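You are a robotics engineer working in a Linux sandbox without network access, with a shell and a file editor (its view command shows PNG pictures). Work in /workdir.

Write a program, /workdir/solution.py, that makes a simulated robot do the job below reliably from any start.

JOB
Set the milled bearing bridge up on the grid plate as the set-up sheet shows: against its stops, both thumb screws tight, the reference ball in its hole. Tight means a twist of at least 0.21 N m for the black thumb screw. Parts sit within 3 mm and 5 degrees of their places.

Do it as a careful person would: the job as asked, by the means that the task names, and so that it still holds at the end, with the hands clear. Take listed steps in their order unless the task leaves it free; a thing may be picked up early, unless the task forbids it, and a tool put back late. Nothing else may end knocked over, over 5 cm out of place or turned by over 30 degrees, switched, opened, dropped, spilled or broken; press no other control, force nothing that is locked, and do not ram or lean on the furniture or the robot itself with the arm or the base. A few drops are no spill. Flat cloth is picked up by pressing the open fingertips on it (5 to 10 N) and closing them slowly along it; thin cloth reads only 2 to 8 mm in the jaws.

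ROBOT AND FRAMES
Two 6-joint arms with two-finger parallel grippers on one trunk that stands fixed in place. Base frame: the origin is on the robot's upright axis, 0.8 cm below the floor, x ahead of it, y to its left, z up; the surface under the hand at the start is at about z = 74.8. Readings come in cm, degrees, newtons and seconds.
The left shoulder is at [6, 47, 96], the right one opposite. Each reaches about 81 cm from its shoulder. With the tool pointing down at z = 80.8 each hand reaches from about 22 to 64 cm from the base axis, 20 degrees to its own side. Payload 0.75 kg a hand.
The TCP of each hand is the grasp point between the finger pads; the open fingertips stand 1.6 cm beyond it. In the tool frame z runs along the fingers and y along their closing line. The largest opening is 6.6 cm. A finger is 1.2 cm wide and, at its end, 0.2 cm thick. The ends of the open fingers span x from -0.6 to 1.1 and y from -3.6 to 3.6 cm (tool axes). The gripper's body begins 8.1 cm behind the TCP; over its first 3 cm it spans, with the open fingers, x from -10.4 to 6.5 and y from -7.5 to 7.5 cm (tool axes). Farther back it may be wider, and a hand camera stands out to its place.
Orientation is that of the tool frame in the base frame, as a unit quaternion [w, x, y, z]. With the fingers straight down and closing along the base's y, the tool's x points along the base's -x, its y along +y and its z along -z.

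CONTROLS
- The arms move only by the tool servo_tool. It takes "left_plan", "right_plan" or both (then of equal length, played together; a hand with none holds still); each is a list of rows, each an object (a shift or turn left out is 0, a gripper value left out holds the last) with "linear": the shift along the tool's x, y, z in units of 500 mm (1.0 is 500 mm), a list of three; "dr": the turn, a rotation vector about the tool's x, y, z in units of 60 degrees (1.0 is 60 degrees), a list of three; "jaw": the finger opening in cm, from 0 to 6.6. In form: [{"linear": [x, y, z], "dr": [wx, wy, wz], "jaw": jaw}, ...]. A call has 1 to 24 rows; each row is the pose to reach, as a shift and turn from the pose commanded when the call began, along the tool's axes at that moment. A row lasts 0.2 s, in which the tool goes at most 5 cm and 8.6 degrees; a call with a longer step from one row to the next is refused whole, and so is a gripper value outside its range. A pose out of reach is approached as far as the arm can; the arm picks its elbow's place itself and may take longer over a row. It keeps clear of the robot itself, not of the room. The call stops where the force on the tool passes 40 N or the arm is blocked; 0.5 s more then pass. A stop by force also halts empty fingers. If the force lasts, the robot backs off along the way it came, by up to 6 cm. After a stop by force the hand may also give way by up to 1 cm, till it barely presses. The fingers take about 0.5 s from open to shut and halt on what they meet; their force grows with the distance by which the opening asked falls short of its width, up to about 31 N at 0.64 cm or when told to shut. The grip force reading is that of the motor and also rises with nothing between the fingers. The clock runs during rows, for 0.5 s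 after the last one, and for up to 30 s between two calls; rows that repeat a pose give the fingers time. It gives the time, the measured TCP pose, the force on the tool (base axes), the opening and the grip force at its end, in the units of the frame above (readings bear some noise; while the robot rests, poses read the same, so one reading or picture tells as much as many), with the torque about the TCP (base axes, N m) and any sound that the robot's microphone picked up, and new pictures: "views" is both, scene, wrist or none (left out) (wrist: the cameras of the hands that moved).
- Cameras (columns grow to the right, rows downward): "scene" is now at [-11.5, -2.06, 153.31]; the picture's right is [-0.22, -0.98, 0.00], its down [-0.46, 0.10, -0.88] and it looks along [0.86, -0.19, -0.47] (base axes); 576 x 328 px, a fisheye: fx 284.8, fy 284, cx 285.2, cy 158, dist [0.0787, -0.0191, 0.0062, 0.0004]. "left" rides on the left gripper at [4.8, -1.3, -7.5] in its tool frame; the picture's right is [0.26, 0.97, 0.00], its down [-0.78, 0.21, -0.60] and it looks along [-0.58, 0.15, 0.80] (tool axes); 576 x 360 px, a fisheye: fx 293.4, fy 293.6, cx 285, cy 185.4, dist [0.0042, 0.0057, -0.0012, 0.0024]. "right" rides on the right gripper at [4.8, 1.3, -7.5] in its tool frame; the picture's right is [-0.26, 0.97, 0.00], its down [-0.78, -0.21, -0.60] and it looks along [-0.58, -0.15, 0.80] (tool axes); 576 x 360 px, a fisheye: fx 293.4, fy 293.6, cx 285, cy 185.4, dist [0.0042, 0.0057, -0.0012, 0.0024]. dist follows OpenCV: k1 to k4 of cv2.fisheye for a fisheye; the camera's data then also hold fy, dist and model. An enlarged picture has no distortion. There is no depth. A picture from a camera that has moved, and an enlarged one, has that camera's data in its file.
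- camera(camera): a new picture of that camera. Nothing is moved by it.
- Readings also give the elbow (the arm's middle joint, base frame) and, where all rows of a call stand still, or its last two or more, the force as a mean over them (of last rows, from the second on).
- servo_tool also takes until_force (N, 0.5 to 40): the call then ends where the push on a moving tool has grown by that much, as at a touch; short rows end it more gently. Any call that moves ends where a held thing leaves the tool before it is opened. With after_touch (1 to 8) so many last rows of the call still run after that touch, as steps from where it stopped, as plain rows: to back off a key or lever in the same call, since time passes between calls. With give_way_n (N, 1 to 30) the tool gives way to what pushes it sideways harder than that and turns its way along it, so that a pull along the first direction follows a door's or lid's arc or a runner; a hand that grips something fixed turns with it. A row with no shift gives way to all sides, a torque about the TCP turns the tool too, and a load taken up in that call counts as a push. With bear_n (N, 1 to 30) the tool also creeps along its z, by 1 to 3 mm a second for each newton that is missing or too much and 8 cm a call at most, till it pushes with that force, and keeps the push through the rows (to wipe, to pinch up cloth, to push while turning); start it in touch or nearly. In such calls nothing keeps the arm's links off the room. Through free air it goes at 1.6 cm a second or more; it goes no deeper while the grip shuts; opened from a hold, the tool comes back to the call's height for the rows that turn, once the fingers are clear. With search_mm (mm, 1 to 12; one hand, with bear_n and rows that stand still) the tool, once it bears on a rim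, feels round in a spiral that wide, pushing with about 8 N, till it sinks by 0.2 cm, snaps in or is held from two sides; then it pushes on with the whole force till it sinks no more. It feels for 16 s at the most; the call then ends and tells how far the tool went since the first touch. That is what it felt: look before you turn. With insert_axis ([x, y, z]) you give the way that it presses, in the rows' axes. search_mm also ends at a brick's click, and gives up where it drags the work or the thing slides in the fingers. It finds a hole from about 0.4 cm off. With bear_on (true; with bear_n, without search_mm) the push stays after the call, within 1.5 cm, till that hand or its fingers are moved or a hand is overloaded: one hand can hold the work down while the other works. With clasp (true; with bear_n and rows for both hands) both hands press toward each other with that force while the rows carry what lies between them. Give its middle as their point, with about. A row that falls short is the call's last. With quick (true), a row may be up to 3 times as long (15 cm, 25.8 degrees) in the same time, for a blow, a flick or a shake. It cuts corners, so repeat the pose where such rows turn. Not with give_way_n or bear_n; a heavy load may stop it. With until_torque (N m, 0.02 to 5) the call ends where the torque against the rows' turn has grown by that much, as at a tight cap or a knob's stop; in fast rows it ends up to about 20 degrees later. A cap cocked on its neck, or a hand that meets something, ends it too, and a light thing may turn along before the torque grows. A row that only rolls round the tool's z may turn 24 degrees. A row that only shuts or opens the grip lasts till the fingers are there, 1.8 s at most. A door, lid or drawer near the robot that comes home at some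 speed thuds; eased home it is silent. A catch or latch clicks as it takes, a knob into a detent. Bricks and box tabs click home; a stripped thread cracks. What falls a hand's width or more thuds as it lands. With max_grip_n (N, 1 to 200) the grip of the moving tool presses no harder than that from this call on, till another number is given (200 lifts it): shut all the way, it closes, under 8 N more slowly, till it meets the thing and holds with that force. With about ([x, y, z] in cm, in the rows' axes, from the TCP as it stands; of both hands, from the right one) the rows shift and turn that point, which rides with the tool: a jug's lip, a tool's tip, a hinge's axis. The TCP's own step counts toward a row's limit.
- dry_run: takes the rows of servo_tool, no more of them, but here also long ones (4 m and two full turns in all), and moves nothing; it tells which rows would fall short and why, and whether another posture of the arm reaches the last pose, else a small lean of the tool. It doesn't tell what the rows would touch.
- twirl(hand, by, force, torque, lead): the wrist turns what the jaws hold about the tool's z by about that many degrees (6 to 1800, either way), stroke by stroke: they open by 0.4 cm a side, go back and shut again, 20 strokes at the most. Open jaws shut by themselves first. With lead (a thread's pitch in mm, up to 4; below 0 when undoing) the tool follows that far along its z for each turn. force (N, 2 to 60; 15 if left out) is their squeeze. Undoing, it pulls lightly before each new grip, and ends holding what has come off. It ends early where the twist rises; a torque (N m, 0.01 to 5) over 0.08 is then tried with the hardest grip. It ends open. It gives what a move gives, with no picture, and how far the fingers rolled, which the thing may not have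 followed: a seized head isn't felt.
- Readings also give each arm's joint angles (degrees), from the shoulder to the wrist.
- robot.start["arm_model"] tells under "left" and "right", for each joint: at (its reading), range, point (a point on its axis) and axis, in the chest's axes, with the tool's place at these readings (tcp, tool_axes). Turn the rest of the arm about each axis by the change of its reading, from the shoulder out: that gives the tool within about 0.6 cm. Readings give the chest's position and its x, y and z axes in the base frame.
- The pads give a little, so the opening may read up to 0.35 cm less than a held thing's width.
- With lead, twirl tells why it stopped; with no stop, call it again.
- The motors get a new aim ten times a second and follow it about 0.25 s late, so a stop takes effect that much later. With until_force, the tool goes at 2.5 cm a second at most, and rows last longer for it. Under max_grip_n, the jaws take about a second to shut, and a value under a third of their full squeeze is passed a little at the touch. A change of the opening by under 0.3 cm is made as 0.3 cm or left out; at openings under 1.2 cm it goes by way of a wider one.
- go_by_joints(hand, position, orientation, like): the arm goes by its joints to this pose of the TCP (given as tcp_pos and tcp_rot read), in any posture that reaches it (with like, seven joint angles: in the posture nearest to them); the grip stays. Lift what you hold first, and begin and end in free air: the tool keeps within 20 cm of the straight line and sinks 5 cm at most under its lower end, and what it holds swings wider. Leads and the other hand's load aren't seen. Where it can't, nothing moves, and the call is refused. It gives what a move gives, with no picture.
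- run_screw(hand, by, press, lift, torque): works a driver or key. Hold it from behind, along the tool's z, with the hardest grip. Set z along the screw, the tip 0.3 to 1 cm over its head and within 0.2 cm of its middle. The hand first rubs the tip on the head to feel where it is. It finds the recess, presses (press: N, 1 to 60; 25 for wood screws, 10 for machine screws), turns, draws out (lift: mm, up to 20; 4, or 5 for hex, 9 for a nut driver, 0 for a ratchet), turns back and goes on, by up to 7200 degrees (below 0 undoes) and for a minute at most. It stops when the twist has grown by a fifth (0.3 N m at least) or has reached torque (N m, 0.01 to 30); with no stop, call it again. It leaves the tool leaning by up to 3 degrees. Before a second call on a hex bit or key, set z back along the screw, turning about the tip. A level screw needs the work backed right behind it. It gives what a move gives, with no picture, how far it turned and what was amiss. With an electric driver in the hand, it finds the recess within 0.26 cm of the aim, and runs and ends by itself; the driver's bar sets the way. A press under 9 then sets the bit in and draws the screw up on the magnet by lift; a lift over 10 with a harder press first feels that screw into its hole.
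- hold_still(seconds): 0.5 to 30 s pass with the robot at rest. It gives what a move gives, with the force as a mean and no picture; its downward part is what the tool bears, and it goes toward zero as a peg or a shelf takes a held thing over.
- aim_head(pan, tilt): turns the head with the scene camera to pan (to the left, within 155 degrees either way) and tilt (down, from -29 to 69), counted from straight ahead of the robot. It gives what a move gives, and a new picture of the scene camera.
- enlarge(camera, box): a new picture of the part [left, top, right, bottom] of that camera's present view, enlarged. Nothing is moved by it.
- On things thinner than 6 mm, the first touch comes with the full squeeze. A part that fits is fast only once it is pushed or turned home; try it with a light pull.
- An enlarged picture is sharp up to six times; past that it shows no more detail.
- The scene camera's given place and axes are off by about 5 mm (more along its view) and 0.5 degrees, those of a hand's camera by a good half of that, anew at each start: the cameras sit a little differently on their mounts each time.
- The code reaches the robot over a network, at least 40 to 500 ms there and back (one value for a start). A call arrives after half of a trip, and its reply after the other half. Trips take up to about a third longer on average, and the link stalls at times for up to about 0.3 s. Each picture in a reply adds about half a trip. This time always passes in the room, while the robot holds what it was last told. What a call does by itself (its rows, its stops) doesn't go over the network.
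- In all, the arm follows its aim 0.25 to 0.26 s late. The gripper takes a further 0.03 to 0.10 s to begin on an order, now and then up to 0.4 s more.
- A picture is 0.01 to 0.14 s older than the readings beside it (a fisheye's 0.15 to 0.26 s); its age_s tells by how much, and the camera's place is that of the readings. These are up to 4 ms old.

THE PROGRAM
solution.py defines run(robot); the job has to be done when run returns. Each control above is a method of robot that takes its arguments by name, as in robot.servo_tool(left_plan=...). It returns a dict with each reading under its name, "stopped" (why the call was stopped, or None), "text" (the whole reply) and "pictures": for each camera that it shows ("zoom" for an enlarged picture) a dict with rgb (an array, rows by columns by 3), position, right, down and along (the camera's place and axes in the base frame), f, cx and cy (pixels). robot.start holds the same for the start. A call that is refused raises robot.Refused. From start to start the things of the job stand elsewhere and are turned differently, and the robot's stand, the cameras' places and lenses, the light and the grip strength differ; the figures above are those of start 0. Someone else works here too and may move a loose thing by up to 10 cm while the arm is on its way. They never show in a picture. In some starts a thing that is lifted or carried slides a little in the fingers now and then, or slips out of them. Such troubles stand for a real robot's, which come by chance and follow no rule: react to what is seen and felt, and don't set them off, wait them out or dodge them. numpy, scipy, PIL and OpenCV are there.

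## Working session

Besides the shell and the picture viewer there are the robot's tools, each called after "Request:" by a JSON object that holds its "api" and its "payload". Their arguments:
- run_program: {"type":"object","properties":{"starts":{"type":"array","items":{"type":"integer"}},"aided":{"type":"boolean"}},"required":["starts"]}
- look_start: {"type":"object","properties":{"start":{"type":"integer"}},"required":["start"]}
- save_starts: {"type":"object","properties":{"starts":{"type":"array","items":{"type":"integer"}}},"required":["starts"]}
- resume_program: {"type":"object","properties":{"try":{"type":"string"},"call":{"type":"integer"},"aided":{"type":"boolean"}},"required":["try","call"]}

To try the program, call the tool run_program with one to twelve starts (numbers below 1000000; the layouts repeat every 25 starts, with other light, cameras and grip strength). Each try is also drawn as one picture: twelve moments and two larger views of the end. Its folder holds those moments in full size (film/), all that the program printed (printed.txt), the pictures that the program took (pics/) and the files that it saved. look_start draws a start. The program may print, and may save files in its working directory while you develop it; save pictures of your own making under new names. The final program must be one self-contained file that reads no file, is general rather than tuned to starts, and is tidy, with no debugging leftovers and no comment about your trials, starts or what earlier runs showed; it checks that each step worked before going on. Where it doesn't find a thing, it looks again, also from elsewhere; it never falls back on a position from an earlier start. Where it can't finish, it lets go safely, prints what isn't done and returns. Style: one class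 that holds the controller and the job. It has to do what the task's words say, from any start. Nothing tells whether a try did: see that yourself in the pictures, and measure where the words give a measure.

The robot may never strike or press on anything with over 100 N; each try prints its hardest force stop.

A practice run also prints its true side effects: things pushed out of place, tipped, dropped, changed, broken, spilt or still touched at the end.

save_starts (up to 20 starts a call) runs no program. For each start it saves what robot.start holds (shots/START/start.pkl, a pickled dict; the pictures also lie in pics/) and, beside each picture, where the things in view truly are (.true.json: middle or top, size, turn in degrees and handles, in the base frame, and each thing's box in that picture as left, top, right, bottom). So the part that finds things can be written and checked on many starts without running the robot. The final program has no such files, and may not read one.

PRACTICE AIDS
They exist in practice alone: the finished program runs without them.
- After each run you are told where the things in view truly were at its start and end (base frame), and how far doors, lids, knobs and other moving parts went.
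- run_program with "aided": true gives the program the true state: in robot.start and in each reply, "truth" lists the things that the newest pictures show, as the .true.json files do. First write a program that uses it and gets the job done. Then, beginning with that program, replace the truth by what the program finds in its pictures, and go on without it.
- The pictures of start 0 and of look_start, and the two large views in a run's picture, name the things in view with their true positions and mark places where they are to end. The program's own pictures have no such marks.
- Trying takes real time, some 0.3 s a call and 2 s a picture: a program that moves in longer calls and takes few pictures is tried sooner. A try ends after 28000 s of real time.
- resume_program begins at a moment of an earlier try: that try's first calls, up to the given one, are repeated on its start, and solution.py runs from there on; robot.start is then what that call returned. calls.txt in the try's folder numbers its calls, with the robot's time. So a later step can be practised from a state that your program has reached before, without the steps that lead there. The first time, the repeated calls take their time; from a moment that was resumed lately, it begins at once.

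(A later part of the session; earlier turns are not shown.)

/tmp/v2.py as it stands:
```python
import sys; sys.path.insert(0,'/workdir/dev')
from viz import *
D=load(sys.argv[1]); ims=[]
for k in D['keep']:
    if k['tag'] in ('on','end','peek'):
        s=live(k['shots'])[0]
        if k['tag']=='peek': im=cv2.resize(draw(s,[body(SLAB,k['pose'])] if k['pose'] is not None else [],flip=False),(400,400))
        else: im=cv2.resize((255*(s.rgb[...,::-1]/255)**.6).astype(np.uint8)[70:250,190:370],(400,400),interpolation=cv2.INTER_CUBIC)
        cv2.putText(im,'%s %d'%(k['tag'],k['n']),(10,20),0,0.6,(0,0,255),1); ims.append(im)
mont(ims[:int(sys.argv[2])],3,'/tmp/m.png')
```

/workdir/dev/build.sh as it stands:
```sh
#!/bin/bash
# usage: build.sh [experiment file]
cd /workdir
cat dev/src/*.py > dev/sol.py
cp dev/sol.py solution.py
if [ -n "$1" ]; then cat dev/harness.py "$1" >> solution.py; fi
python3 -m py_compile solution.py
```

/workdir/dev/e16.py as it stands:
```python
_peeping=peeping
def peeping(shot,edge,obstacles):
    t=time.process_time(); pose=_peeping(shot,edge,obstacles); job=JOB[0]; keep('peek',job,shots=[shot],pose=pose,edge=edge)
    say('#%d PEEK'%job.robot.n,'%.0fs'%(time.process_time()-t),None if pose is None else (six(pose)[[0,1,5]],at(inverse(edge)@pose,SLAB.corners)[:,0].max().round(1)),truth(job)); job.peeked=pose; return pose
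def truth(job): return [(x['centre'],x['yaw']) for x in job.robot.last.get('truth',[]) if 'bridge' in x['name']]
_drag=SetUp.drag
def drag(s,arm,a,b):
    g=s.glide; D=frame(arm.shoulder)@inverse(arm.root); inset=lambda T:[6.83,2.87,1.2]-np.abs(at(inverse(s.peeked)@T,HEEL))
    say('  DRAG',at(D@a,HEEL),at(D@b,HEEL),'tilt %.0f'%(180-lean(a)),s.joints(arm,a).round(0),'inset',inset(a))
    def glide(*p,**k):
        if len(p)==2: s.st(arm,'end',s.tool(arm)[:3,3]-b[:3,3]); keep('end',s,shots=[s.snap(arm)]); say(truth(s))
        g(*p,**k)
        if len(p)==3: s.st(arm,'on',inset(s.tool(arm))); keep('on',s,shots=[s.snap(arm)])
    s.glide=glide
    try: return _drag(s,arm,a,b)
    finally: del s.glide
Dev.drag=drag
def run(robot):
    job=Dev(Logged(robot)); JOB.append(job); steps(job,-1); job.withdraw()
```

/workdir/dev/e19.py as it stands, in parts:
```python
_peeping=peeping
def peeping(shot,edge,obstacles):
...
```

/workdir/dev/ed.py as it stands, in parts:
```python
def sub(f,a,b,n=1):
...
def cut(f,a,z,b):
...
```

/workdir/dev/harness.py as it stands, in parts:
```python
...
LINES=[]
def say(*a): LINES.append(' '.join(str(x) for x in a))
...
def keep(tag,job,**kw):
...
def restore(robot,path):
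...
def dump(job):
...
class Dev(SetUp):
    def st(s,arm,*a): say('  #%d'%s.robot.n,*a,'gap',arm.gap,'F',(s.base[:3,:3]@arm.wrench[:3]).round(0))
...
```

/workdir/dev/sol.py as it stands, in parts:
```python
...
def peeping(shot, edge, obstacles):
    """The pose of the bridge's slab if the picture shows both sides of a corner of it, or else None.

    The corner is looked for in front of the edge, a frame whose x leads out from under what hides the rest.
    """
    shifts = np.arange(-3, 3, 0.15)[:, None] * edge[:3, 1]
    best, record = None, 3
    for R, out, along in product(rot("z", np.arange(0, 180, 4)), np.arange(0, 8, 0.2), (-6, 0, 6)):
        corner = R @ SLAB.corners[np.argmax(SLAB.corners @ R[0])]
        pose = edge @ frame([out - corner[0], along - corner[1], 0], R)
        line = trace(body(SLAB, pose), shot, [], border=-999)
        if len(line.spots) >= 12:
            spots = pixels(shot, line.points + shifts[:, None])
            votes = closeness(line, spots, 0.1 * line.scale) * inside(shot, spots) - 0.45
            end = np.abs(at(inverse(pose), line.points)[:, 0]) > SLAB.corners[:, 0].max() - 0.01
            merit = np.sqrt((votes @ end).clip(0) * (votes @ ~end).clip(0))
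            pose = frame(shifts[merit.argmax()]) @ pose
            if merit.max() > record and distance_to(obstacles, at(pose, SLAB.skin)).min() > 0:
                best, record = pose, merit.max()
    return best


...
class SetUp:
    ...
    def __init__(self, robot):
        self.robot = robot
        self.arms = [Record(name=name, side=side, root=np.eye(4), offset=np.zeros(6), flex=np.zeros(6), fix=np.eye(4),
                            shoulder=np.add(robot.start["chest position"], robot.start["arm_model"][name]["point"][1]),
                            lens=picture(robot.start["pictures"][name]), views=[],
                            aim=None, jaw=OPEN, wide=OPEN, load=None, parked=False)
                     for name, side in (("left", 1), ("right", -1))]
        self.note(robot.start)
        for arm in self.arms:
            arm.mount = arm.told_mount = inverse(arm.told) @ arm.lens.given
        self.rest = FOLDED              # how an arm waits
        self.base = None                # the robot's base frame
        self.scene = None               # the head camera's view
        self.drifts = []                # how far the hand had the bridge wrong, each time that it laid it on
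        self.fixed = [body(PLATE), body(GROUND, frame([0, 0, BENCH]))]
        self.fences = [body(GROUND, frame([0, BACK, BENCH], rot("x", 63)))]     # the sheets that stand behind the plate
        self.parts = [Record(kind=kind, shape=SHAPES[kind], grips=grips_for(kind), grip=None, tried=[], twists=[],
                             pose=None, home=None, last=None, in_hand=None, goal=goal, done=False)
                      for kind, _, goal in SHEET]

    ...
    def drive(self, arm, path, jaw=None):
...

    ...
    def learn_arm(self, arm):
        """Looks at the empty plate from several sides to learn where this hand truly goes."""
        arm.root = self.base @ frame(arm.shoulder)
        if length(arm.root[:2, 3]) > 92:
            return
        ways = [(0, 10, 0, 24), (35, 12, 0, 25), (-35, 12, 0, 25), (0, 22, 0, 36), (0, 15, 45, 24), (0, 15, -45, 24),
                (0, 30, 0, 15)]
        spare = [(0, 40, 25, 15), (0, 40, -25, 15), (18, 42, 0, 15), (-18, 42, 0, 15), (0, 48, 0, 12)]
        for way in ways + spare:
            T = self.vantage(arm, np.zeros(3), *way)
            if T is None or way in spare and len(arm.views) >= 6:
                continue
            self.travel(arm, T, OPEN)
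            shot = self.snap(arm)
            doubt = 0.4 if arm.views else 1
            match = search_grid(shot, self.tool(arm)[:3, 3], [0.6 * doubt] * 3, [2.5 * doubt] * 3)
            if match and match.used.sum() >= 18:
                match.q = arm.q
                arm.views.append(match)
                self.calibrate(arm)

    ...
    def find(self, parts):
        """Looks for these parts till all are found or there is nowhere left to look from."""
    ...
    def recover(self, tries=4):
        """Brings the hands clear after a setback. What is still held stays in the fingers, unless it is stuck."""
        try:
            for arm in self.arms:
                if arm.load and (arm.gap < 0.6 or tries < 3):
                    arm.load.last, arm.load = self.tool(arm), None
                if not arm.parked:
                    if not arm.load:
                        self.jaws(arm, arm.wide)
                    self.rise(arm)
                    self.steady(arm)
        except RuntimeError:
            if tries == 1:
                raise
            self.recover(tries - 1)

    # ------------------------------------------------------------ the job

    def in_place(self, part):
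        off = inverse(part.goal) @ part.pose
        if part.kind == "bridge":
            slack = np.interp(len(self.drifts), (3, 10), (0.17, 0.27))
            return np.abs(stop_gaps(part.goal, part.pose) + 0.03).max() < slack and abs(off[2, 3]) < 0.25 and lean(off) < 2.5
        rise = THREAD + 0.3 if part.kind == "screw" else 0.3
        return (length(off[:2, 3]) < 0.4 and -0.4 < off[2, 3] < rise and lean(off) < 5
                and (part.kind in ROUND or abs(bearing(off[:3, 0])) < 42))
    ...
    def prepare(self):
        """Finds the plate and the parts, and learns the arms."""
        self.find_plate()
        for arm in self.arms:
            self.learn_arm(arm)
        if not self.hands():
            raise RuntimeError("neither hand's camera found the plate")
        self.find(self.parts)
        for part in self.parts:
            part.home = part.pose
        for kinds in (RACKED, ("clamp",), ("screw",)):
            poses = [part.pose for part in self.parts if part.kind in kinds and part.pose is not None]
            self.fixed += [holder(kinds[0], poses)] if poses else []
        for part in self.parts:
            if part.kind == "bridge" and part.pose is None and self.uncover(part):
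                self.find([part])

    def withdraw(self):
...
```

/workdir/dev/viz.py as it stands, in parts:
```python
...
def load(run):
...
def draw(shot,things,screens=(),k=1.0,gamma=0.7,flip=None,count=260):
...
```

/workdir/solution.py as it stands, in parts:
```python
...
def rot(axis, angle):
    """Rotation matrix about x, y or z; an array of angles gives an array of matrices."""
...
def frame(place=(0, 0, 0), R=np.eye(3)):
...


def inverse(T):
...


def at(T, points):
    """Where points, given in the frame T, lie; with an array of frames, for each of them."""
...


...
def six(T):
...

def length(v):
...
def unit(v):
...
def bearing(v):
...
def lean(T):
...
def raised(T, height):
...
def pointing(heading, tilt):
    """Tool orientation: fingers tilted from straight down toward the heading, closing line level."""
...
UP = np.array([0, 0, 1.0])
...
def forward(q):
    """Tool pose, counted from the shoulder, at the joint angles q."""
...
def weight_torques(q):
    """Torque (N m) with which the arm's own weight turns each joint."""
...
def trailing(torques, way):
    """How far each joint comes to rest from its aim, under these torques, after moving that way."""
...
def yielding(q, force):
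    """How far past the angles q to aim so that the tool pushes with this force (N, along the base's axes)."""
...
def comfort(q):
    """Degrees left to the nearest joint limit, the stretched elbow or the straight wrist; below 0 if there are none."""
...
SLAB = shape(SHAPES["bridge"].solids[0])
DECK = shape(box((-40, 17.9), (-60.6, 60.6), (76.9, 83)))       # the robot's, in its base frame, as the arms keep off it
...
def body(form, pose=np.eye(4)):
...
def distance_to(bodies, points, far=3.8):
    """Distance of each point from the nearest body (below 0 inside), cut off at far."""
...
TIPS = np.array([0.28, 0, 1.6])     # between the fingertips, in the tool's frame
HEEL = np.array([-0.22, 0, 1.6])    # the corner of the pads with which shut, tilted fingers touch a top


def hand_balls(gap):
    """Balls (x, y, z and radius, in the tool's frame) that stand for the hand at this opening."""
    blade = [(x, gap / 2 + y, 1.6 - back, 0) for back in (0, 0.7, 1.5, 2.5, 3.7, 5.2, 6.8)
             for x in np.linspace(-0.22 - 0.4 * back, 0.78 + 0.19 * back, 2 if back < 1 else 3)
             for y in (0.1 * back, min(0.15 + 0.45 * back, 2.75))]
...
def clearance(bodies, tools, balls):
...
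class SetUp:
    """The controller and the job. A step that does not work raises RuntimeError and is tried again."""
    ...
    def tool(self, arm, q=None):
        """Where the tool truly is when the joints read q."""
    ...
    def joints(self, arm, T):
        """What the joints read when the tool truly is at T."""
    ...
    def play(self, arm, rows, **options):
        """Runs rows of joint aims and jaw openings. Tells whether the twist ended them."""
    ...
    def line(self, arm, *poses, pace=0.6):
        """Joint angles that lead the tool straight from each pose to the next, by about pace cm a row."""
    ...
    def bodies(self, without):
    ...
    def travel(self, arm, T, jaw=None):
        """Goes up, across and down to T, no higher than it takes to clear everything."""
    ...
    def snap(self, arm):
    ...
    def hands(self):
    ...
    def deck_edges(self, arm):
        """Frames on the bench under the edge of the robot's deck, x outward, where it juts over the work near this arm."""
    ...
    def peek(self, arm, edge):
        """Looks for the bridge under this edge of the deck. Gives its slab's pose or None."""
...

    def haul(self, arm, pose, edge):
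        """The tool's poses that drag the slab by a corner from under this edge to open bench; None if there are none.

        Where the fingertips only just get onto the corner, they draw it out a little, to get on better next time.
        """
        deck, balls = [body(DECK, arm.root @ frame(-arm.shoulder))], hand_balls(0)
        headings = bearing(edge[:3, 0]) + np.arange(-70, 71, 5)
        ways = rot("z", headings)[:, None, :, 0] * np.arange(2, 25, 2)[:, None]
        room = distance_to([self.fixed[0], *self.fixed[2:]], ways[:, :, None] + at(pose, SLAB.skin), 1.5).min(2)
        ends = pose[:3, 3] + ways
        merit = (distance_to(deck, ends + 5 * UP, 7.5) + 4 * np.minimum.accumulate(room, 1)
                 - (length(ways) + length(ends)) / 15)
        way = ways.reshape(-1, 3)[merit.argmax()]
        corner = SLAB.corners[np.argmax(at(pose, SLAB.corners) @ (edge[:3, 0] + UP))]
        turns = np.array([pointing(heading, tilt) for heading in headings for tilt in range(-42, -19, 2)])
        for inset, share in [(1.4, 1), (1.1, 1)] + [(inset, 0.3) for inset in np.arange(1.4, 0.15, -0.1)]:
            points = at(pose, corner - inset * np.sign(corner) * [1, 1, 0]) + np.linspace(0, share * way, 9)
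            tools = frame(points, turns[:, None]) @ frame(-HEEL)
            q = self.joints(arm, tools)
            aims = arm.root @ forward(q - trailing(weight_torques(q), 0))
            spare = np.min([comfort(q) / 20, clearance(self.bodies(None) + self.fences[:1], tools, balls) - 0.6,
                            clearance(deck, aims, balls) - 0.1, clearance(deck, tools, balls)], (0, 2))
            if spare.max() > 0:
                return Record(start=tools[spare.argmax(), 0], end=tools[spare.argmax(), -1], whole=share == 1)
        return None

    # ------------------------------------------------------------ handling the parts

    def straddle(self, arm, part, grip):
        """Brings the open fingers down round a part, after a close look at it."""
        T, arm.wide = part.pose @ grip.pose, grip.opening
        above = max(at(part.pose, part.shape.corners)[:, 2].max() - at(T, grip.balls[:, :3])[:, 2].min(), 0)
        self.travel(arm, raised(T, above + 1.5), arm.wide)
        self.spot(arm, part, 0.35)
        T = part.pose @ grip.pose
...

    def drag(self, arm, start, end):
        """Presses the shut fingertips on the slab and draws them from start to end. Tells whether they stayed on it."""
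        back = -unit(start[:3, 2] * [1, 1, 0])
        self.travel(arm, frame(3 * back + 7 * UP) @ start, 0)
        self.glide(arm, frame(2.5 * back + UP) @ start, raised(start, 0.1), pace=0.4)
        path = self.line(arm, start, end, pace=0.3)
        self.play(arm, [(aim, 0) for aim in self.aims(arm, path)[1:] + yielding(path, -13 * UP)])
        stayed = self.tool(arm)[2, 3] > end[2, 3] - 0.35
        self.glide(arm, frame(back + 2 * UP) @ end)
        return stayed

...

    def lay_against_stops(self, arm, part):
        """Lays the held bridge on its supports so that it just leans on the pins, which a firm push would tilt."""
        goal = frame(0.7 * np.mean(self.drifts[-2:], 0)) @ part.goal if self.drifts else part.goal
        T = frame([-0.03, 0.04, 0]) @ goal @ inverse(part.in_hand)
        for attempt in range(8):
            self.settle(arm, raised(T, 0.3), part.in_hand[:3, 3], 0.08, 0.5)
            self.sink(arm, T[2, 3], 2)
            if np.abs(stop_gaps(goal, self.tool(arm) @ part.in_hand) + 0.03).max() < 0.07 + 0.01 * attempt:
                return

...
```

View /tmp/m.png

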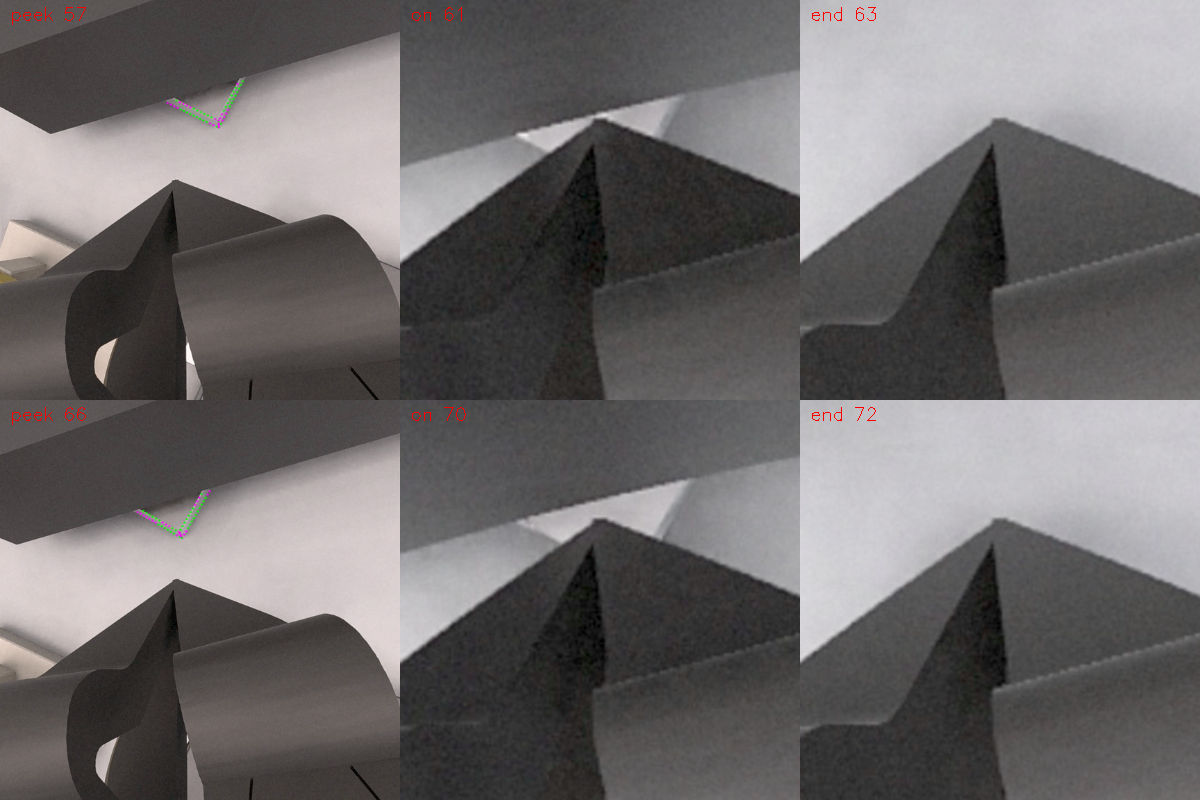

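```bash
cd /workdir/dev && cat ed.py && cat e18.py | tail -12 && python3 - <<'E'
from ed import *
cut('70_job','    def haul(self','    # ------------------------------------------------------------ handling the parts','''    def way_out(self, pose, corner, deck):
        """Two shifts, the second the whole, by which the slab slides from under the deck past the plate and the holders.

        The corner that it is drawn by comes no nearer to the deck.
        """
        ways = rot("z", np.arange(0, 360, 10))[:, None, :, 0]
        bends = np.vstack([np.zeros(3), *(ways[::2] * [[1.5], [3]])])[:, None, None]
        shifts = bends + ways * np.arange(0, 25, 2)[:, None]
        room = distance_to([self.fixed[0], *self.fixed[2:]], shifts[..., None, :] + at(pose, SLAB.skin), 1.5).min(-1)
        cramped = (distance_to(deck, corner + 4 * UP, 3) - distance_to(deck, corner + shifts + 4 * UP, 3)).clip(0)
        ends = pose[:3, 3] + shifts
        merit = (distance_to(deck, ends + 5 * UP, 7.5) + 4 * np.minimum.accumulate(room - 5 * cramped, -1)
                 - (2 * length(bends) + length(shifts - bends) + length(ends)) / 15)
        best = np.unravel_index(merit.argmax(), merit.shape)
        return bends[best[0], 0, 0], shifts[best]

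    def haul(self, arm, pose, edge):
        """The tool's poses that drag the slab by a corner from under this edge to open bench; None if there are none.

        Where the fingertips only just get onto the corner, they draw it out a little, to get on better next time.
        """
        deck = [body(DECK, arm.root @ frame(-arm.shoulder))]
        corner = SLAB.corners[np.argmax(at(pose, SLAB.corners) @ (edge[:3, 0] + UP))]
        bend, whole = self.way_out(pose, at(pose, corner), deck)
        turns = np.array([pointing(bearing(edge[:3, 0]) + swerve, tilt)
                          for swerve in range(-70, 71, 5) for tilt in range(-42, -19, 2)])
        for touch, gap, inset, reach in TOUCHES:
            end = bend + unit(whole - bend) * min(reach, length(whole - bend))
            shifts = np.vstack([np.zeros(3), np.linspace(bend, end, 9)])
            tools = frame(at(pose, corner - inset * np.sign(corner) * [1, 1, 0]) + shifts, turns[:, None]) @ touch
            q, balls = self.joints(arm, tools), hand_balls(gap)
            aims = arm.root @ forward(q - trailing(weight_torques(q), 0))
            balls[:, 3] += 0.6 * (balls[:, 2] < 0)
            spare = np.min([comfort(q) / 20, clearance(self.bodies(None) + self.fences[:1], tools, balls) - 0.2,
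                            clearance(deck, aims, hand_balls(gap)) - 0.1, clearance(deck, tools, hand_balls(gap))], (0, 2))
            spare[clearance([body(SLAB, pose)], tools[:, 0], hand_balls(gap)) < -0.01] = -1
            if spare.max() > 0:
                return Record(tools=tools[spare.argmax(), [0, 1, -1]], gap=gap, whole=reach == np.inf)
        return None

''')
cut('70_job','    def drag(self','    def lay_against_stops','''    def drag(self, arm, haul):
        """Presses the fingertips on the slab and draws them along. Tells whether they stayed on it."""
        start, end = haul.tools[[0, -1]]
        back = -unit(start[:3, 2] * [1, 1, 0])
        self.travel(arm, frame(3 * back + 7 * UP) @ start, haul.gap)
        self.glide(arm, frame(2.5 * back + 1.5 * UP) @ start, raised(start, 0.15), pace=0.4)
        path = self.line(arm, *haul.tools, pace=0.3)
        self.play(arm, [(aim, haul.gap) for aim in self.aims(arm, path)[1:] + yielding(path, -13 * UP)])
        stayed = self.tool(arm)[2, 3] > end[2, 3] - 0.35
        self.glide(arm, frame(back + 2 * UP) @ end)
        return stayed

    def uncover(self, part):
        """Drags the bridge from under the robot's deck if the fingertips can get at it. Tells whether it came out."""
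        part.pose = None
        for arm, edge in [(arm, edge) for arm in self.hands() for edge in self.deck_edges(arm)]:
            arm.fix = np.eye(4)
            for _ in range(4):
                pose = self.peek(arm, edge)
                haul = pose is not None and self.haul(arm, pose, edge)
                if not haul:
                    break
                part.last = haul.tools[-1] @ inverse(haul.tools[0]) @ pose
                if self.drag(arm, haul) and haul.whole:
                    return True
                edge = edge @ frame([0, at(inverse(edge), haul.tools[0, :3, 3])[1], 0])
        return False

''')
sub('45_grips','''HEEL = np.array([-0.22, 0, 1.6])    # the corner of the pads with which shut, tilted fingers touch a top
''','''HEEL = np.array([-0.22, 0, 1.6])    # the corner of the pads with which shut, tilted fingers touch a top
# Ways to press on a slab's corner, the surest first: the tool's pose from the touch, the opening, how far in from both
# sides the touch lies, and how far it may draw. One pad of a hand that is rolled onto its side gets farther under an edge.
TOUCHES = ([(frame(-HEEL), 0, inset, reach) for reach in (np.inf, 5) for inset in (1.4, 1.1)]
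           + [(frame([-0.75, 0, 0], rot("z", roll)) @ frame(-TIPS), 1.5, inset, 4)
              for inset in (0.8, 0.7, 0.6, 0.5, 0.4, 0.3) for roll in (90, -90)])
''')
E
python3 - <<'E'
s=open('/workdir/dev/e16.py').read()
a=s.index('_drag=SetUp.drag'); b=s.index('Dev.drag=drag')
s=s[:a]+'''_drag=SetUp.drag
def drag(s,arm,h):
    a,m,b=h.tools; PT=HEEL if h.gap==0 else TIPS+[0,np.sign(a[2,1])*h.gap/2,0]
    g=s.glide; D=frame(arm.shoulder)@inverse(arm.root); inset=lambda T:[6.83,2.87,1.2]-np.abs(at(inverse(s.peeked)@T,PT))
    say('  DRAG',at(D@a,PT),at(D@m,PT)[:2],at(D@b,PT)[:2],'gap',h.gap,'tilt %.0f'%(180-lean(a)),s.joints(arm,a).round(0),'inset',inset(a))
    def glide(*p,**k):
        if len(p)==2: s.st(arm,'end',s.tool(arm)[:3,3]-b[:3,3]); keep('end',s,shots=[s.snap(arm)]); say(truth(s))
        g(*p,**k)
        if len(p)==3: s.st(arm,'on',inset(s.tool(arm))); keep('on',s,shots=[s.snap(arm)])
    s.glide=glide
    try: return _drag(s,arm,h)
    finally: del s.glide
'''+s[b:]
open('/workdir/dev/e16.py','w').write(s)
E
cd /workdir && bash dev/build.sh && cp dev/final_057.py solution.py && cat > dev/an15.py <<'E'
from viz import *
import glob
for run in sys.argv[1:]:
    D=load(run); job=object.__new__(SetUp); job.__dict__.update(D['state'])
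    for p in job.parts: p.pose=p.home if p.kind!='bridge' else None
    arm=job.arms[1]; B=frame(arm.shoulder)@inverse(arm.root)
    for k in [k for k in D['keep'] if k['tag']=='peek' and k['pose'] is not None][:2]:
        t=time.time(); h=job.haul(arm,k['pose'],k['edge'])
        if h is None: print(run,'None'); continue
        a=h.tools[0]; PT=HEEL if h.gap==0 else TIPS+[0,np.sign(a[2,1])*h.gap/2,0]
        print(run,'%.1fs'%(time.time()-t),six(k['pose'])[[0,1,5]].round(1),at(B@h.tools,[PT])[:,0,:2].round(1).tolist(),h.gap,'tilt %.0f'%(180-lean(a)),job.joints(arm,a).round(0),([6.83,2.87,1.2]-np.abs(at(inverse(k['pose'])@a,PT))).round(1))
E
cd dev && python3 an15.py 058_start230 058_start233 054_start599 046_start502 046_start41 049_start30
```

```text
def sub(f,a,b,n=1):
    p='/workdir/dev/src/'+f+'.py' if '/' not in f else '/workdir/'+f; s=open(p).read(); assert s.count(a)==n,(f,s.count(a),a[:70]); open(p,'w').write(s.replace(a,b))
def cut(f,a,z,b):
    "replace from a up to (not including) z"
    p='/workdir/dev/src/'+f+'.py' if '/' not in f else '/workdir/'+f; s=open(p).read(); assert s.count(a)==1,(f,s.count(a),a[:70]); i=s.index(a); j=len(s) if z is None else s.index(z,i+1); open(p,'w').write(s[:i]+b+s[j:])
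def run(robot):
    job=restore(robot,'/workdir/runs/055_start343/cp_7.pkl'); job.robot.n=382
    part=[p for p in job.parts if p.kind=='clamp' and not p.done][0]; part.last,part.pose=part.pose,None
    for arm in job.arms: arm.parked=False; arm.fix=np.eye(4); job.steady(arm)
    job.arms[1].jaw=OPEN
    steps(job,8,9)
058_start230 3.1s [ 21.2 -20.2 -94.6] [[18.0, -50.8], [17.9, -49.4], [20.7, -46.5]] 1.5 tilt 36 [ -8.  23. 141.  -7.  53. -93.] [ 0.8  0.8 -0. ]
058_start230 3.6s [ 20.9 -20.2 -98.6] [[18.1, -51.0], [18.5, -49.5], [21.4, -46.7]] 1.5 tilt 28 [-10.  17. 146.  -8.  46.  85.] [0.7 0.7 0. ]
058_start233 0.8s [ 21.7 -10.5 175.2] [[22.9, -50.3], [20.9, -48.1], [30.0, -30.3]] 0 tilt 30 [-20.  20. 138.  11.  53.   9.] [1.4 1.4 0. ]
054_start599 1.3s [ 17.9 -19.1 -89.6] [[18.6, -46.0], [19.4, -43.2], [31.0, -32.1]] 0 tilt 28 [ -1.  16. 147.   2.  44.   8.] [ 1.1  1.1 -0. ]
046_start502 0.8s [  28.3  -15.9 -147. ] [[10.3, -61.9], [10.3, -61.9], [10.9, -73.9]] 0 tilt 42 [-101.   26.  139.   24.   59.   10.] [1.4 1.4 0. ]
046_start41 3.1s [  26.1  -13.8 -164.8] [[17.9, -49.9], [18.6, -47.0], [20.8, -43.6]] 1.5 tilt 34 [ -7.  21. 143.  -4.  51. -91.] [0.8 0.8 0. ]
046_start41 None
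049_start30 3.3s [ 21.3 -19.9 -94.7] [[18.3, -50.7], [18.7, -49.2], [21.6, -46.4]] 1.5 tilt 28 [ -7.  17. 146.  -9.  45.  84.] [0.7 0.7 0. ]
049_start30 3.8s [ 25.5 -16.5 173.3] [[18.3, -50.7], [18.2, -49.2], [21.0, -46.4]] 1.5 tilt 36 [ -2.  23. 141. -10.  52. -95.] [ 0.7  0.7 -0. ]
```

```bash
cd /workdir/dev && python3 - <<'E'
from ed import *
sub('70_job','''                 - (2 * length(bends) + length(shifts - bends) + length(ends)) / 15)''','''                 - (length(shifts) + length(ends)) / 15 - 1.5 * bends.any(-1))''')
sub('40_fit','''            merit = np.sqrt((votes @ end).clip(0) * (votes @ ~end).clip(0))
''','''            merit = np.sqrt((votes @ end).clip(0) * (votes @ ~end).clip(0)) * (0.7 + 0.3 * abs(pose[0, 0]))
''')
sub('40_fit','''    The corner is looked for in front of the edge, a frame whose x leads out from under what hides the rest.
''','''    The corner is looked for in front of the edge, a frame whose x leads out from under what hides the rest.
    Where it does not show which side is the long one, the slab is taken to lie along the plate.
''')
sub('60_see','''        arm.root = self.base @ frame(arm.shoulder)
        if length(arm.root''','''        if length(arm.root''')
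sub('70_job','''        for arm in self.arms:
            self.learn_arm(arm)
''','''        for arm in self.arms:
            arm.root = self.base @ frame(arm.shoulder)
            self.persist(self.learn_arm, arm)
''')
sub('70_job','''        self.find(self.parts)
''','''        self.persist(self.find, self.parts)
''')
sub('70_job','''and self.uncover(part):
                self.find([part])
''','''and self.persist(self.uncover, part):
                self.persist(self.find, [part])
''')
sub('70_job','''            self.recover(tries - 1)
''','''            self.recover(tries - 1)

    def persist(self, action, subject):
        """Does an action, and begins it anew after a setback, twice at the most."""
        for _ in range(2):
            try:
                return action(subject)
            except RuntimeError:
                self.recover()
        return action(subject)
''')
E
cd /workdir && bash dev/build.sh && (cd dev && python3 an15.py 058_start230 058_start233 054_start599 046_start41 049_start30) && sed 's/steps(job,-1); job.withdraw()/steps(job,-1,0)/' dev/e16.py > dev/e19.py && bash dev/build.sh dev/e19.py
```

```text
058_start230 2.9s [ 21.2 -20.2 -94.6] [[18.0, -50.8], [18.0, -50.8], [20.3, -47.6]] 1.5 tilt 34 [ -9.  22. 142.  -7.  51.  86.] [0.8 0.8 0. ]
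058_start230 3.0s [ 20.9 -20.2 -98.6] [[18.0, -51.0], [18.0, -51.0], [20.3, -47.7]] 1.5 tilt 34 [-10.  22. 142.  -8.  51.  86.] [0.8 0.8 0. ]
058_start233 0.9s [ 21.7 -10.5 175.2] [[22.9, -50.3], [20.9, -48.1], [30.0, -30.3]] 0 tilt 30 [-20.  20. 138.  11.  53.   9.] [1.4 1.4 0. ]
054_start599 0.8s [ 17.9 -19.1 -89.6] [[18.1, -46.1], [18.1, -46.1], [31.2, -28.4]] 0 tilt 38 [  3.  23. 141.  -2.  53.   6.] [ 1.4  1.4 -0. ]
046_start41 3.3s [  26.1  -13.8 -164.8] [[17.9, -49.9], [18.6, -47.0], [20.8, -43.6]] 1.5 tilt 34 [ -7.  21. 143.  -4.  51. -91.] [0.8 0.8 0. ]
046_start41 2.7s [  26.   -13.3 -160.8] [[17.9, -49.9], [17.9, -49.9], [19.5, -46.2]] 1.5 tilt 34 [ -8.  21. 142.  -5.  51.  89.] [0.8 0.8 0. ]
049_start30 2.7s [ 21.3 -19.9 -94.7] [[18.2, -50.7], [18.2, -50.7], [20.5, -47.4]] 1.5 tilt 34 [ -7.  22. 142.  -9.  51.  85.] [0.8 0.8 0. ]
049_start30 2.7s [ 25.5 -16.5 173.3] [[18.2, -50.7], [18.2, -50.7], [20.5, -47.4]] 1.5 tilt 34 [ -7.  22. 142.  -9.  51.  85.] [0.8 0.8 0. ]
```

Request:
{"api": "run_program", "payload": {"starts": [230,233,41,555], "aided": true}}

```text
start 230: the program ran to its end; ended at 314 s after 106 calls; force stops 0; side effects: none; picture: runs/059_start230/film.png
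truly, at the start (base frame, cm): blue support middle [57.2, -13.1, 76.5], turned -125.0 degrees; red stop pin middle [54.8, -16.6, 77.5], turned -125.0 degrees; blue support middle [52.4, -20.0, 76.5], turned -125.0 degrees; blue support middle [58.7, -19.4, 76.5], turned -125.0 degrees; red stop pin middle [56.3, -22.8, 77.5], turned -125.0 degrees; reference ball middle [53.9, -26.2, 78.5], turned -125.0 degrees; yellow clamp middle [27.0, -62.1, 77.6], turned -125.0 degrees; black thumb screw middle [20.4, -71.4, 78.4], turned -125.0 degrees; black thumb screw middle [24.8, -74.5, 78.4], turned -125.0 degrees; leaflet middle [42.6, -81.5, 87.5], turned -128.0 degrees
truly, at the end (base frame, cm): red stop pin middle [54.8, -16.6, 77.5], turned -125.0 degrees; blue support middle [52.4, -20.0, 76.5], turned -125.0 degrees; blue support middle [58.7, -19.4, 76.5], turned -125.0 degrees; red stop pin middle [56.3, -22.8, 77.5], turned -125.0 degrees; reference ball middle [53.9, -26.2, 78.5], turned -125.0 degrees; milled bearing bridge middle [12.1, -53.8, 75.9], turned -132.0 degrees; yellow clamp middle [27.0, -62.1, 77.6], turned -125.0 degrees; yellow clamp middle [31.4, -65.3, 77.6], turned -125.0 degrees; black thumb screw middle [20.4, -71.4, 78.4], turned -125.0 degrees; black thumb screw middle [24.8, -74.5, 78.4], turned -125.0 degrees

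start 233: the program ran to its end; ended at 311 s after 109 calls; force stops 3, the hardest at 40 N; side effects: none; picture: runs/059_start233/film.png
truly, at the start (base frame, cm): blue support middle [56.9, -13.2, 76.4], turned -127.0 degrees; red stop pin middle [54.4, -16.6, 77.3], turned -127.0 degrees; red stop pin middle [60.8, -16.1, 77.3], turned -127.0 degrees; blue support middle [58.2, -19.5, 76.4], turned -127.0 degrees; red stop pin middle [55.7, -22.8, 77.3], turned -127.0 degrees; reference ball middle [53.1, -26.1, 78.4], turned -127.0 degrees; milled bearing bridge middle [17.2, -53.4, 75.7], turned -133.0 degrees; yellow clamp middle [25.0, -61.1, 77.5], turned -127.0 degrees; yellow clamp middle [29.3, -64.4, 77.5], turned -127.0 degrees; black thumb screw middle [18.2, -70.2, 78.3], turned -127.0 degrees; black thumb screw middle [22.5, -73.4, 78.3], turned -127.0 degrees; leaflet middle [39.2, -76.4, 87.4], turned -125.0 degrees
truly, at the end (base frame, cm): blue support middle [56.9, -13.2, 76.4], turned -127.0 degrees; red stop pin middle [54.4, -16.6, 77.3], turned -127.0 degrees; red stop pin middle [60.8, -16.1, 77.3], turned -127.0 degrees; blue support middle [58.2, -19.5, 76.4], turned -127.0 degrees; reference ball middle [53.1, -26.1, 78.4], turned -127.0 degrees; milled bearing bridge middle [16.7, -52.5, 75.7], turned -118.0 degrees; yellow clamp middle [25.0, -61.1, 77.5], turned -127.0 degrees; yellow clamp middle [29.3, -64.4, 77.5], turned -127.0 degrees; black thumb screw middle [18.2, -70.2, 78.3], turned -127.0 degrees; black thumb screw middle [22.5, -73.4, 78.3], turned -127.0 degrees; leaflet middle [39.2, -76.4, 87.4], turned -125.0 degrees
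", line 1479, in uncover
    if self.drag(arm, haul) and haul.whole:
       ~~~~~~~~~^^^^^^^^^^^
  File "solution.py", line 1804, in drag
    try: return _drag(s,arm,h)
                ~~~~~^^^^^^^^^
  File "solution.py", line 1463, in drag
    self.play(arm, [(aim, haul.gap) for aim in self.aims(arm, path)[1:] + yielding(path, -13 * UP)])
    ~~~~~~~~~^^^^^^^^^^^^^^^^^^^^^^^^^^^^^^^^^^^^^^^^^^^^^^^^^^^^^^^^^^^^^^^^^^^^^^^^^^^^^^^^^^^^^^^
  File "solution.py", line 1776, in play
    T=s.tool(arm); r=super().play(arm,rows,**k)
                     ~~~~~~~~~~~~^^^^^^^^^^^^^^
  File "solution.py", line 842, in play
    raise RuntimeError(f"the {arm.name} arm was stopped: {reply['stopped']}")
RuntimeError: the right arm was stopped: stopped in row 3 (right hand): the force on the tool passed its limit at 40 N (the readings are from after the stop); the commanded pose is now the measured one

start 41: the program ran to its end; ended at 316 s after 105 calls; force stops 0; side effects: none; picture: runs/059_start41/film.png
truly, at the start (base frame, cm): blue support middle [55.5, -10.6, 76.6], turned -124.0 degrees; red stop pin middle [53.2, -14.1, 77.6], turned -124.0 degrees; blue support middle [50.9, -17.6, 76.6], turned -124.0 degrees; red stop pin middle [59.5, -13.3, 77.6], turned -124.0 degrees; blue support middle [57.2, -16.8, 76.6], turned -124.0 degrees; red stop pin middle [54.8, -20.3, 77.6], turned -124.0 degrees; reference ball middle [52.5, -23.8, 78.6], turned -124.0 degrees; yellow clamp middle [26.7, -60.5, 77.7], turned -124.0 degrees; black thumb screw middle [20.5, -69.9, 78.5], turned -124.0 degrees; black thumb screw middle [24.9, -72.9, 78.5], turned -124.0 degrees
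truly, at the end (base frame, cm): reference ball middle [52.5, -23.8, 78.6], turned -124.0 degrees; milled bearing bridge middle [13.7, -54.6, 75.9], turned -110.0 degrees; yellow clamp middle [26.7, -60.5, 77.7], turned -124.0 degrees; yellow clamp middle [31.2, -63.5, 77.7], turned -124.0 degrees; black thumb screw middle [20.5, -69.9, 78.5], turned -124.0 degrees; black thumb screw middle [24.9, -72.9, 78.5], turned -124.0 degrees

start 555: the program ran to its end; ended at 310 s after 106 calls; force stops 0; side effects: none; picture: runs/059_start555/film.png
truly, at the start (base frame, cm): blue support middle [57.2, -13.2, 76.5], turned -125.0 degrees; red stop pin middle [54.8, -16.6, 77.4], turned -125.0 degrees; blue support middle [52.4, -20.0, 76.5], turned -125.0 degrees; red stop pin middle [61.2, -15.9, 77.4], turned -125.0 degrees; reference ball middle [53.9, -26.2, 78.5], turned -125.0 degrees; yellow clamp middle [27.0, -62.1, 77.6], turned -125.0 degrees; yellow clamp middle [31.4, -65.3, 77.6], turned -125.0 degrees; black thumb screw middle [20.4, -71.4, 78.4], turned -125.0 degrees; black thumb screw middle [24.8, -74.5, 78.4], turned -125.0 degrees; leaflet middle [42.6, -81.5, 87.5], turned -128.0 degrees
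truly, at the end (base frame, cm): reference ball middle [53.9, -26.2, 78.5], turned -125.0 degrees; milled bearing bridge middle [12.1, -53.8, 75.8], turned -132.0 degrees; yellow clamp middle [27.0, -62.1, 77.6], turned -125.0 degrees; yellow clamp middle [31.4, -65.3, 77.6], turned -125.0 degrees; black thumb screw middle [20.4, -71.4, 78.4], turned -125.0 degrees; black thumb screw middle [24.8, -74.5, 78.4], turned -125.0 degrees
```

```bash
cd /workdir && cp dev/final_057.py solution.py && for s in 230 41; do echo == $s; grep -v -E "^   fit|found|^\[" runs/059_start$s/trace.txt | cut -c1-170 | head -8; done; echo == 233;  grep -v -E "^   fit|found" runs/059_start233/trace.txt | cut -c1-170 | head -24; python3 /tmp/v2.py 059_start230 3
```

```text
== 230
#57 PEEK 7s (array([ 25.43, -16.79, 173.29]), np.float64(1.2)) [([12.1, -53.8, 75.9], -132.0)]
  DRAG [ 17.97 -50.96  75.31] [ 17.97 -50.96] [ 20.28 -47.69] gap 1.5 tilt 34 [ -9.  21. 142.  -8.  51.  86.] inset [0.8 0.8 0. ]
  #61 on [ 0.67  0.72 -0.21] gap 1.5 F [-2.  5. -1.]
  #63 end [ 0.5   0.15 -0.22] gap 1.36 F [6. 3. 5.]
#68 PEEK 6s (array([ 25.46, -16.76, 173.29]), np.float64(1.2)) [([12.1, -53.8, 75.9], -132.0)]
  DRAG [ 17.97 -51.    75.31] [ 17.97 -51.  ] [ 20.28 -47.73] gap 1.5 tilt 34 [-10.  21. 142.  -8.  51.  86.] inset [0.8 0.8 0. ]
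  #72 on [ 0.68  0.62 -0.2 ] gap 1.5 F [-1.  4. -4.]
  #74 end [ 0.5   0.18 -0.21] gap 1.4 F [10. -2.  7.]
== 41
   !!#51 servo_tool None ["right hand out of reach, approached as far as the arm can: row 16 (row 16: the arm would meet the robot's body; short by 0.3 cm and 1.0 degrees
#56 PEEK 6s (array([  26.11,  -13.7 , -164.75]), np.float64(1.0)) [([13.7, -54.6, 75.9], -110.0)]
#58 PEEK 6s None [([13.7, -54.6, 75.9], -110.0)]
#61 PEEK 5s (array([  26.42,  -13.82, -166.75]), np.float64(2.0)) [([13.7, -54.6, 75.9], -110.0)]
  DRAG [ 13.49 -61.19  75.42] [ 13.49 -61.19] [ 12.7  -75.17] gap 0 tilt 42 [-87.  26. 137.  22.  58.  11.] inset [1.1 1.1 0. ]
  #64 on [ 0.92  0.95 -0.16] gap 0.0 F [-1.  0.  2.]
  #68 end [ 0.08 -0.41 -1.11] gap 0.0 F [ 4.  3. -2.]
#72 PEEK 6s (array([  26.42,  -13.82, -166.75]), np.float64(2.0)) [([13.7, -54.6, 75.9], -110.0)]
== 233
   !!#65 servo_tool None ["right hand out of reach, approached as far as the arm can: row 23 (row 23: the arm would meet the robot's body; short by 0.7 cm and 0.0 degrees
   !!#67 servo_tool None ["right hand out of reach, approached as far as the arm can: row 1 (row 1: the arm would meet the robot's body; short by 1.6 cm and 1.0 degrees)"
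#72 PEEK 5s (array([ 22.22, -10.71, 175.25]), np.float64(6.4)) [([17.2, -53.4, 75.7], -133.0)]
  DRAG [ 22.32 -50.55  75.42] [ 19.66 -49.18] [ 30.55 -34.85] gap 0 tilt 36 [  9.  22. 140. -20.  53.  -9.] inset [ 1.4  1.4 -0. ]
  #75 on [ 1.26  1.31 -0.18] gap 0.0 F [-3.  1. -1.]
  #80 end [ 0.07 -0.14 -0.85] gap 0.0 F [ 4. -1. -1.]
[([16.8, -53.0, 75.7], -126.0)]
#84 PEEK 6s (array([  21.73,  -11.2 , -176.75]), np.float64(5.8)) [([16.8, -53.0, 75.7], -126.0)]
  DRAG [ 21.76 -49.24  75.42] [ 20.6  -46.48] [ 30.28 -33.74] gap 0 tilt 36 [-18.  24. 136.  11.  57.   7.] inset [ 1.4  1.4 -0. ]
  #87 on [ 1.38  1.22 -0.18] gap 0.0 F [-1.  2.  1.]
   !!#89 servo_tool stopped in row 22 (right hand): the force on the tool passed its limit []
#89 TROUBLE RuntimeError: the right arm was stopped: stopped in row 22 (right hand): the force on the tool passed its limit at 40 N (the readings are from after the stop)
  #90 jaws 6.6 [ 0.1   0.04 -0.02] gap 6.59 F [-1.  3.  1.]
#94 PEEK 5s (array([  21.36,  -11.45, -168.75]), np.float64(5.2)) [([17.0, -52.2, 75.7], -117.0)]
  DRAG [ 21.23 -48.25  75.42] [ 19.97 -49.06] [ 29.12 -31.28] gap 0 tilt 30 [ -5.  19. 141.   2.  51.   2.] inset [1.4 1.4 0. ]
  #97 on [ 1.42  1.39 -0.17] gap 0.0 F [-3.  6. -4.]
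   !!#99 servo_tool stopped in row 11 (right hand): the force on the tool passed its limit []
#99 TROUBLE RuntimeError: the right arm was stopped: stopped in row 11 (right hand): the force on the tool passed its limit at 40 N (the readings are from after the stop)
  #100 jaws 6.6 [0.19 0.1  0.06] gap 6.59 F [ 3. -4.  3.]
#104 PEEK 5s (array([  21.72,  -11.43, -168.75]), np.float64(5.0)) [([16.7, -52.5, 75.7], -118.0)]
  DRAG [ 21.03 -48.55  75.42] [ 19.21 -50.93] [ 29.28 -31.37] gap 0 tilt 30 [-14.  19. 142.   9.  50.   7.] inset [1.4 1.4 0. ]
  #107 on [ 1.36  1.28 -0.14] gap 0.0 F [ 0.  2. -4.]
   !!#109 servo_tool stopped in row 3 (right hand): the force on the tool passed its limit  []
{'go_by_joints': [9, 20.6], 'aim_head': [2, 8.5], 'enlarge': [22, 45.7], 'servo_tool': [57, 330.0], 'camera': [19, 20.6]} cpu 72
```

View /tmp/m.png

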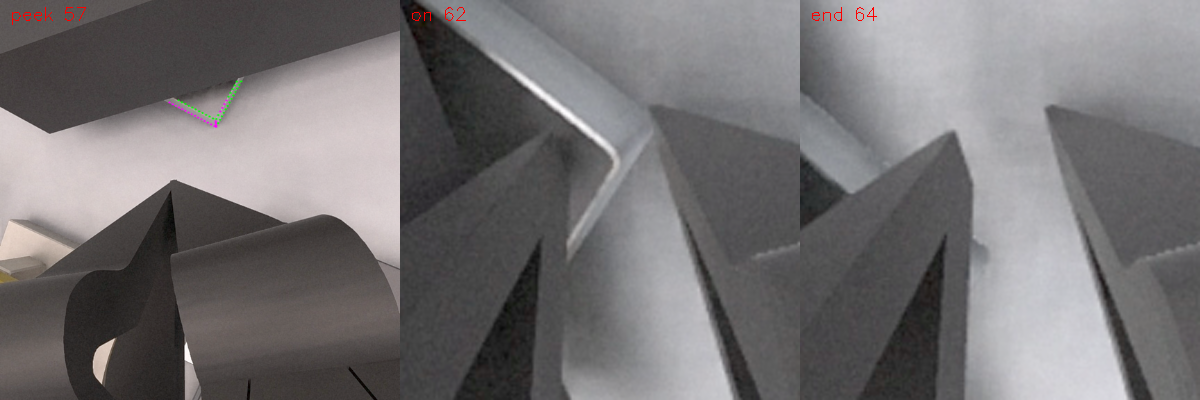

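```bash
cd /workdir && sed '/^def run(robot):/,$d' dev/e16.py > dev/e20.py && cat >> dev/e20.py <<'E'
def run(robot):
    job=restore(robot,'/workdir/runs/059_start230/cp_p.pkl'); arm=job.arms[1]
    edge=job.deck_edges(arm)[0]; pose=job.peek(arm,edge); D=arm.root@frame(-arm.shoulder)
    c=at(inverse(D)@pose,SLAB.corners); c=c[c[:,0].argmax()]; z=at(inverse(D),pose[:3,3])[2]
    def P(x,y,h): return D@frame([x,y,z+h],pointing(0,-38))@frame(-TIPS)
    job.travel(arm,P(21,c[1]+3.2,6),0); job.glide(arm,P(20,c[1]+3.2,.9),P(17.9,c[1]+3.2,.75),pace=.4)
    for dy in (1.5,1.0,.5,0,-.5,-1):
        job.drive(arm,job.line(arm,job.tool(arm),P(17.9,c[1]+dy,.75),pace=.2)); keep('on',job,shots=[job.snap(arm)])
        print(dy,at(inverse(D)@job.tool(arm),TIPS)-[0,c[1],z],arm.wrench[:3],truth(job))
        if length(arm.wrench[:3])>14: break
    dump(job); print('\n'.join(LINES)[:900])
E
bash dev/build.sh dev/e20.py; grep CHECKP runs/059_start230/trace.txt
```

```text
CHECKPOINT p call 106 t 313.7
```

Request:
{"api": "resume_program", "payload": {"try": "059_start230", "call": 106, "aided": true}}

```text
start 230: the program ran to its end; ended at 349 s after 13 calls; force stops 0; side effects: grid bridge is still touched; picture: runs/060_start230/film.png
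truly, at the start (base frame, cm): blue support middle [57.2, -13.1, 76.5], turned -125.0 degrees; red stop pin middle [54.8, -16.6, 77.5], turned -125.0 degrees; blue support middle [52.4, -20.0, 76.5], turned -125.0 degrees; blue support middle [58.7, -19.4, 76.5], turned -125.0 degrees; red stop pin middle [56.3, -22.8, 77.5], turned -125.0 degrees; reference ball middle [53.9, -26.2, 78.5], turned -125.0 degrees; yellow clamp middle [27.0, -62.1, 77.6], turned -125.0 degrees; black thumb screw middle [20.4, -71.4, 78.4], turned -125.0 degrees; black thumb screw middle [24.8, -74.5, 78.4], turned -125.0 degrees; leaflet middle [42.6, -81.5, 87.5], turned -128.0 degrees
truly, at the end (base frame, cm): red stop pin middle [54.8, -16.6, 77.5], turned -125.0 degrees; blue support middle [52.4, -20.0, 76.5], turned -125.0 degrees; blue support middle [58.7, -19.4, 76.5], turned -125.0 degrees; red stop pin middle [56.3, -22.8, 77.5], turned -125.0 degrees; reference ball middle [53.9, -26.2, 78.5], turned -125.0 degrees; milled bearing bridge middle [12.1, -53.8, 75.9], turned -132.0 degrees; yellow clamp middle [27.0, -62.1, 77.6], turned -125.0 degrees; yellow clamp middle [31.4, -65.3, 77.6], turned -125.0 degrees; leaflet middle [42.6, -81.5, 87.5], turned -128.0 degrees
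1.5 [17.91  1.65  0.7 ] [ 3.6  1.7 -4.5] [([12.1, -53.8, 75.9], -132.0)]
1.0 [18.22  1.32  0.76] [-0.3  3.4  2.5] [([12.1, -53.8, 75.9], -132.0)]
0.5 [18.37  1.22  0.64] [ 6.7  9.1 -2.1] [([12.1, -53.8, 75.9], -132.0)]
0 [18.48  1.11  0.62] [ 4.1 18.2 -4.9] [([12.1, -53.8, 75.9], -132.0)]
#109 PEEK 7s (array([ 25.55, -16.41, 177.29]), np.float64(1.2)) [([12.1, -53.8, 75.9], -132.0)]
{'servo_tool': [8, 41.3], 'enlarge': [1, 0.8], 'camera': [4, 3.3]} cpu 8
```

```bash
cd /workdir && bash dev/build.sh dev/e19.py
```

```text
(no output)
```

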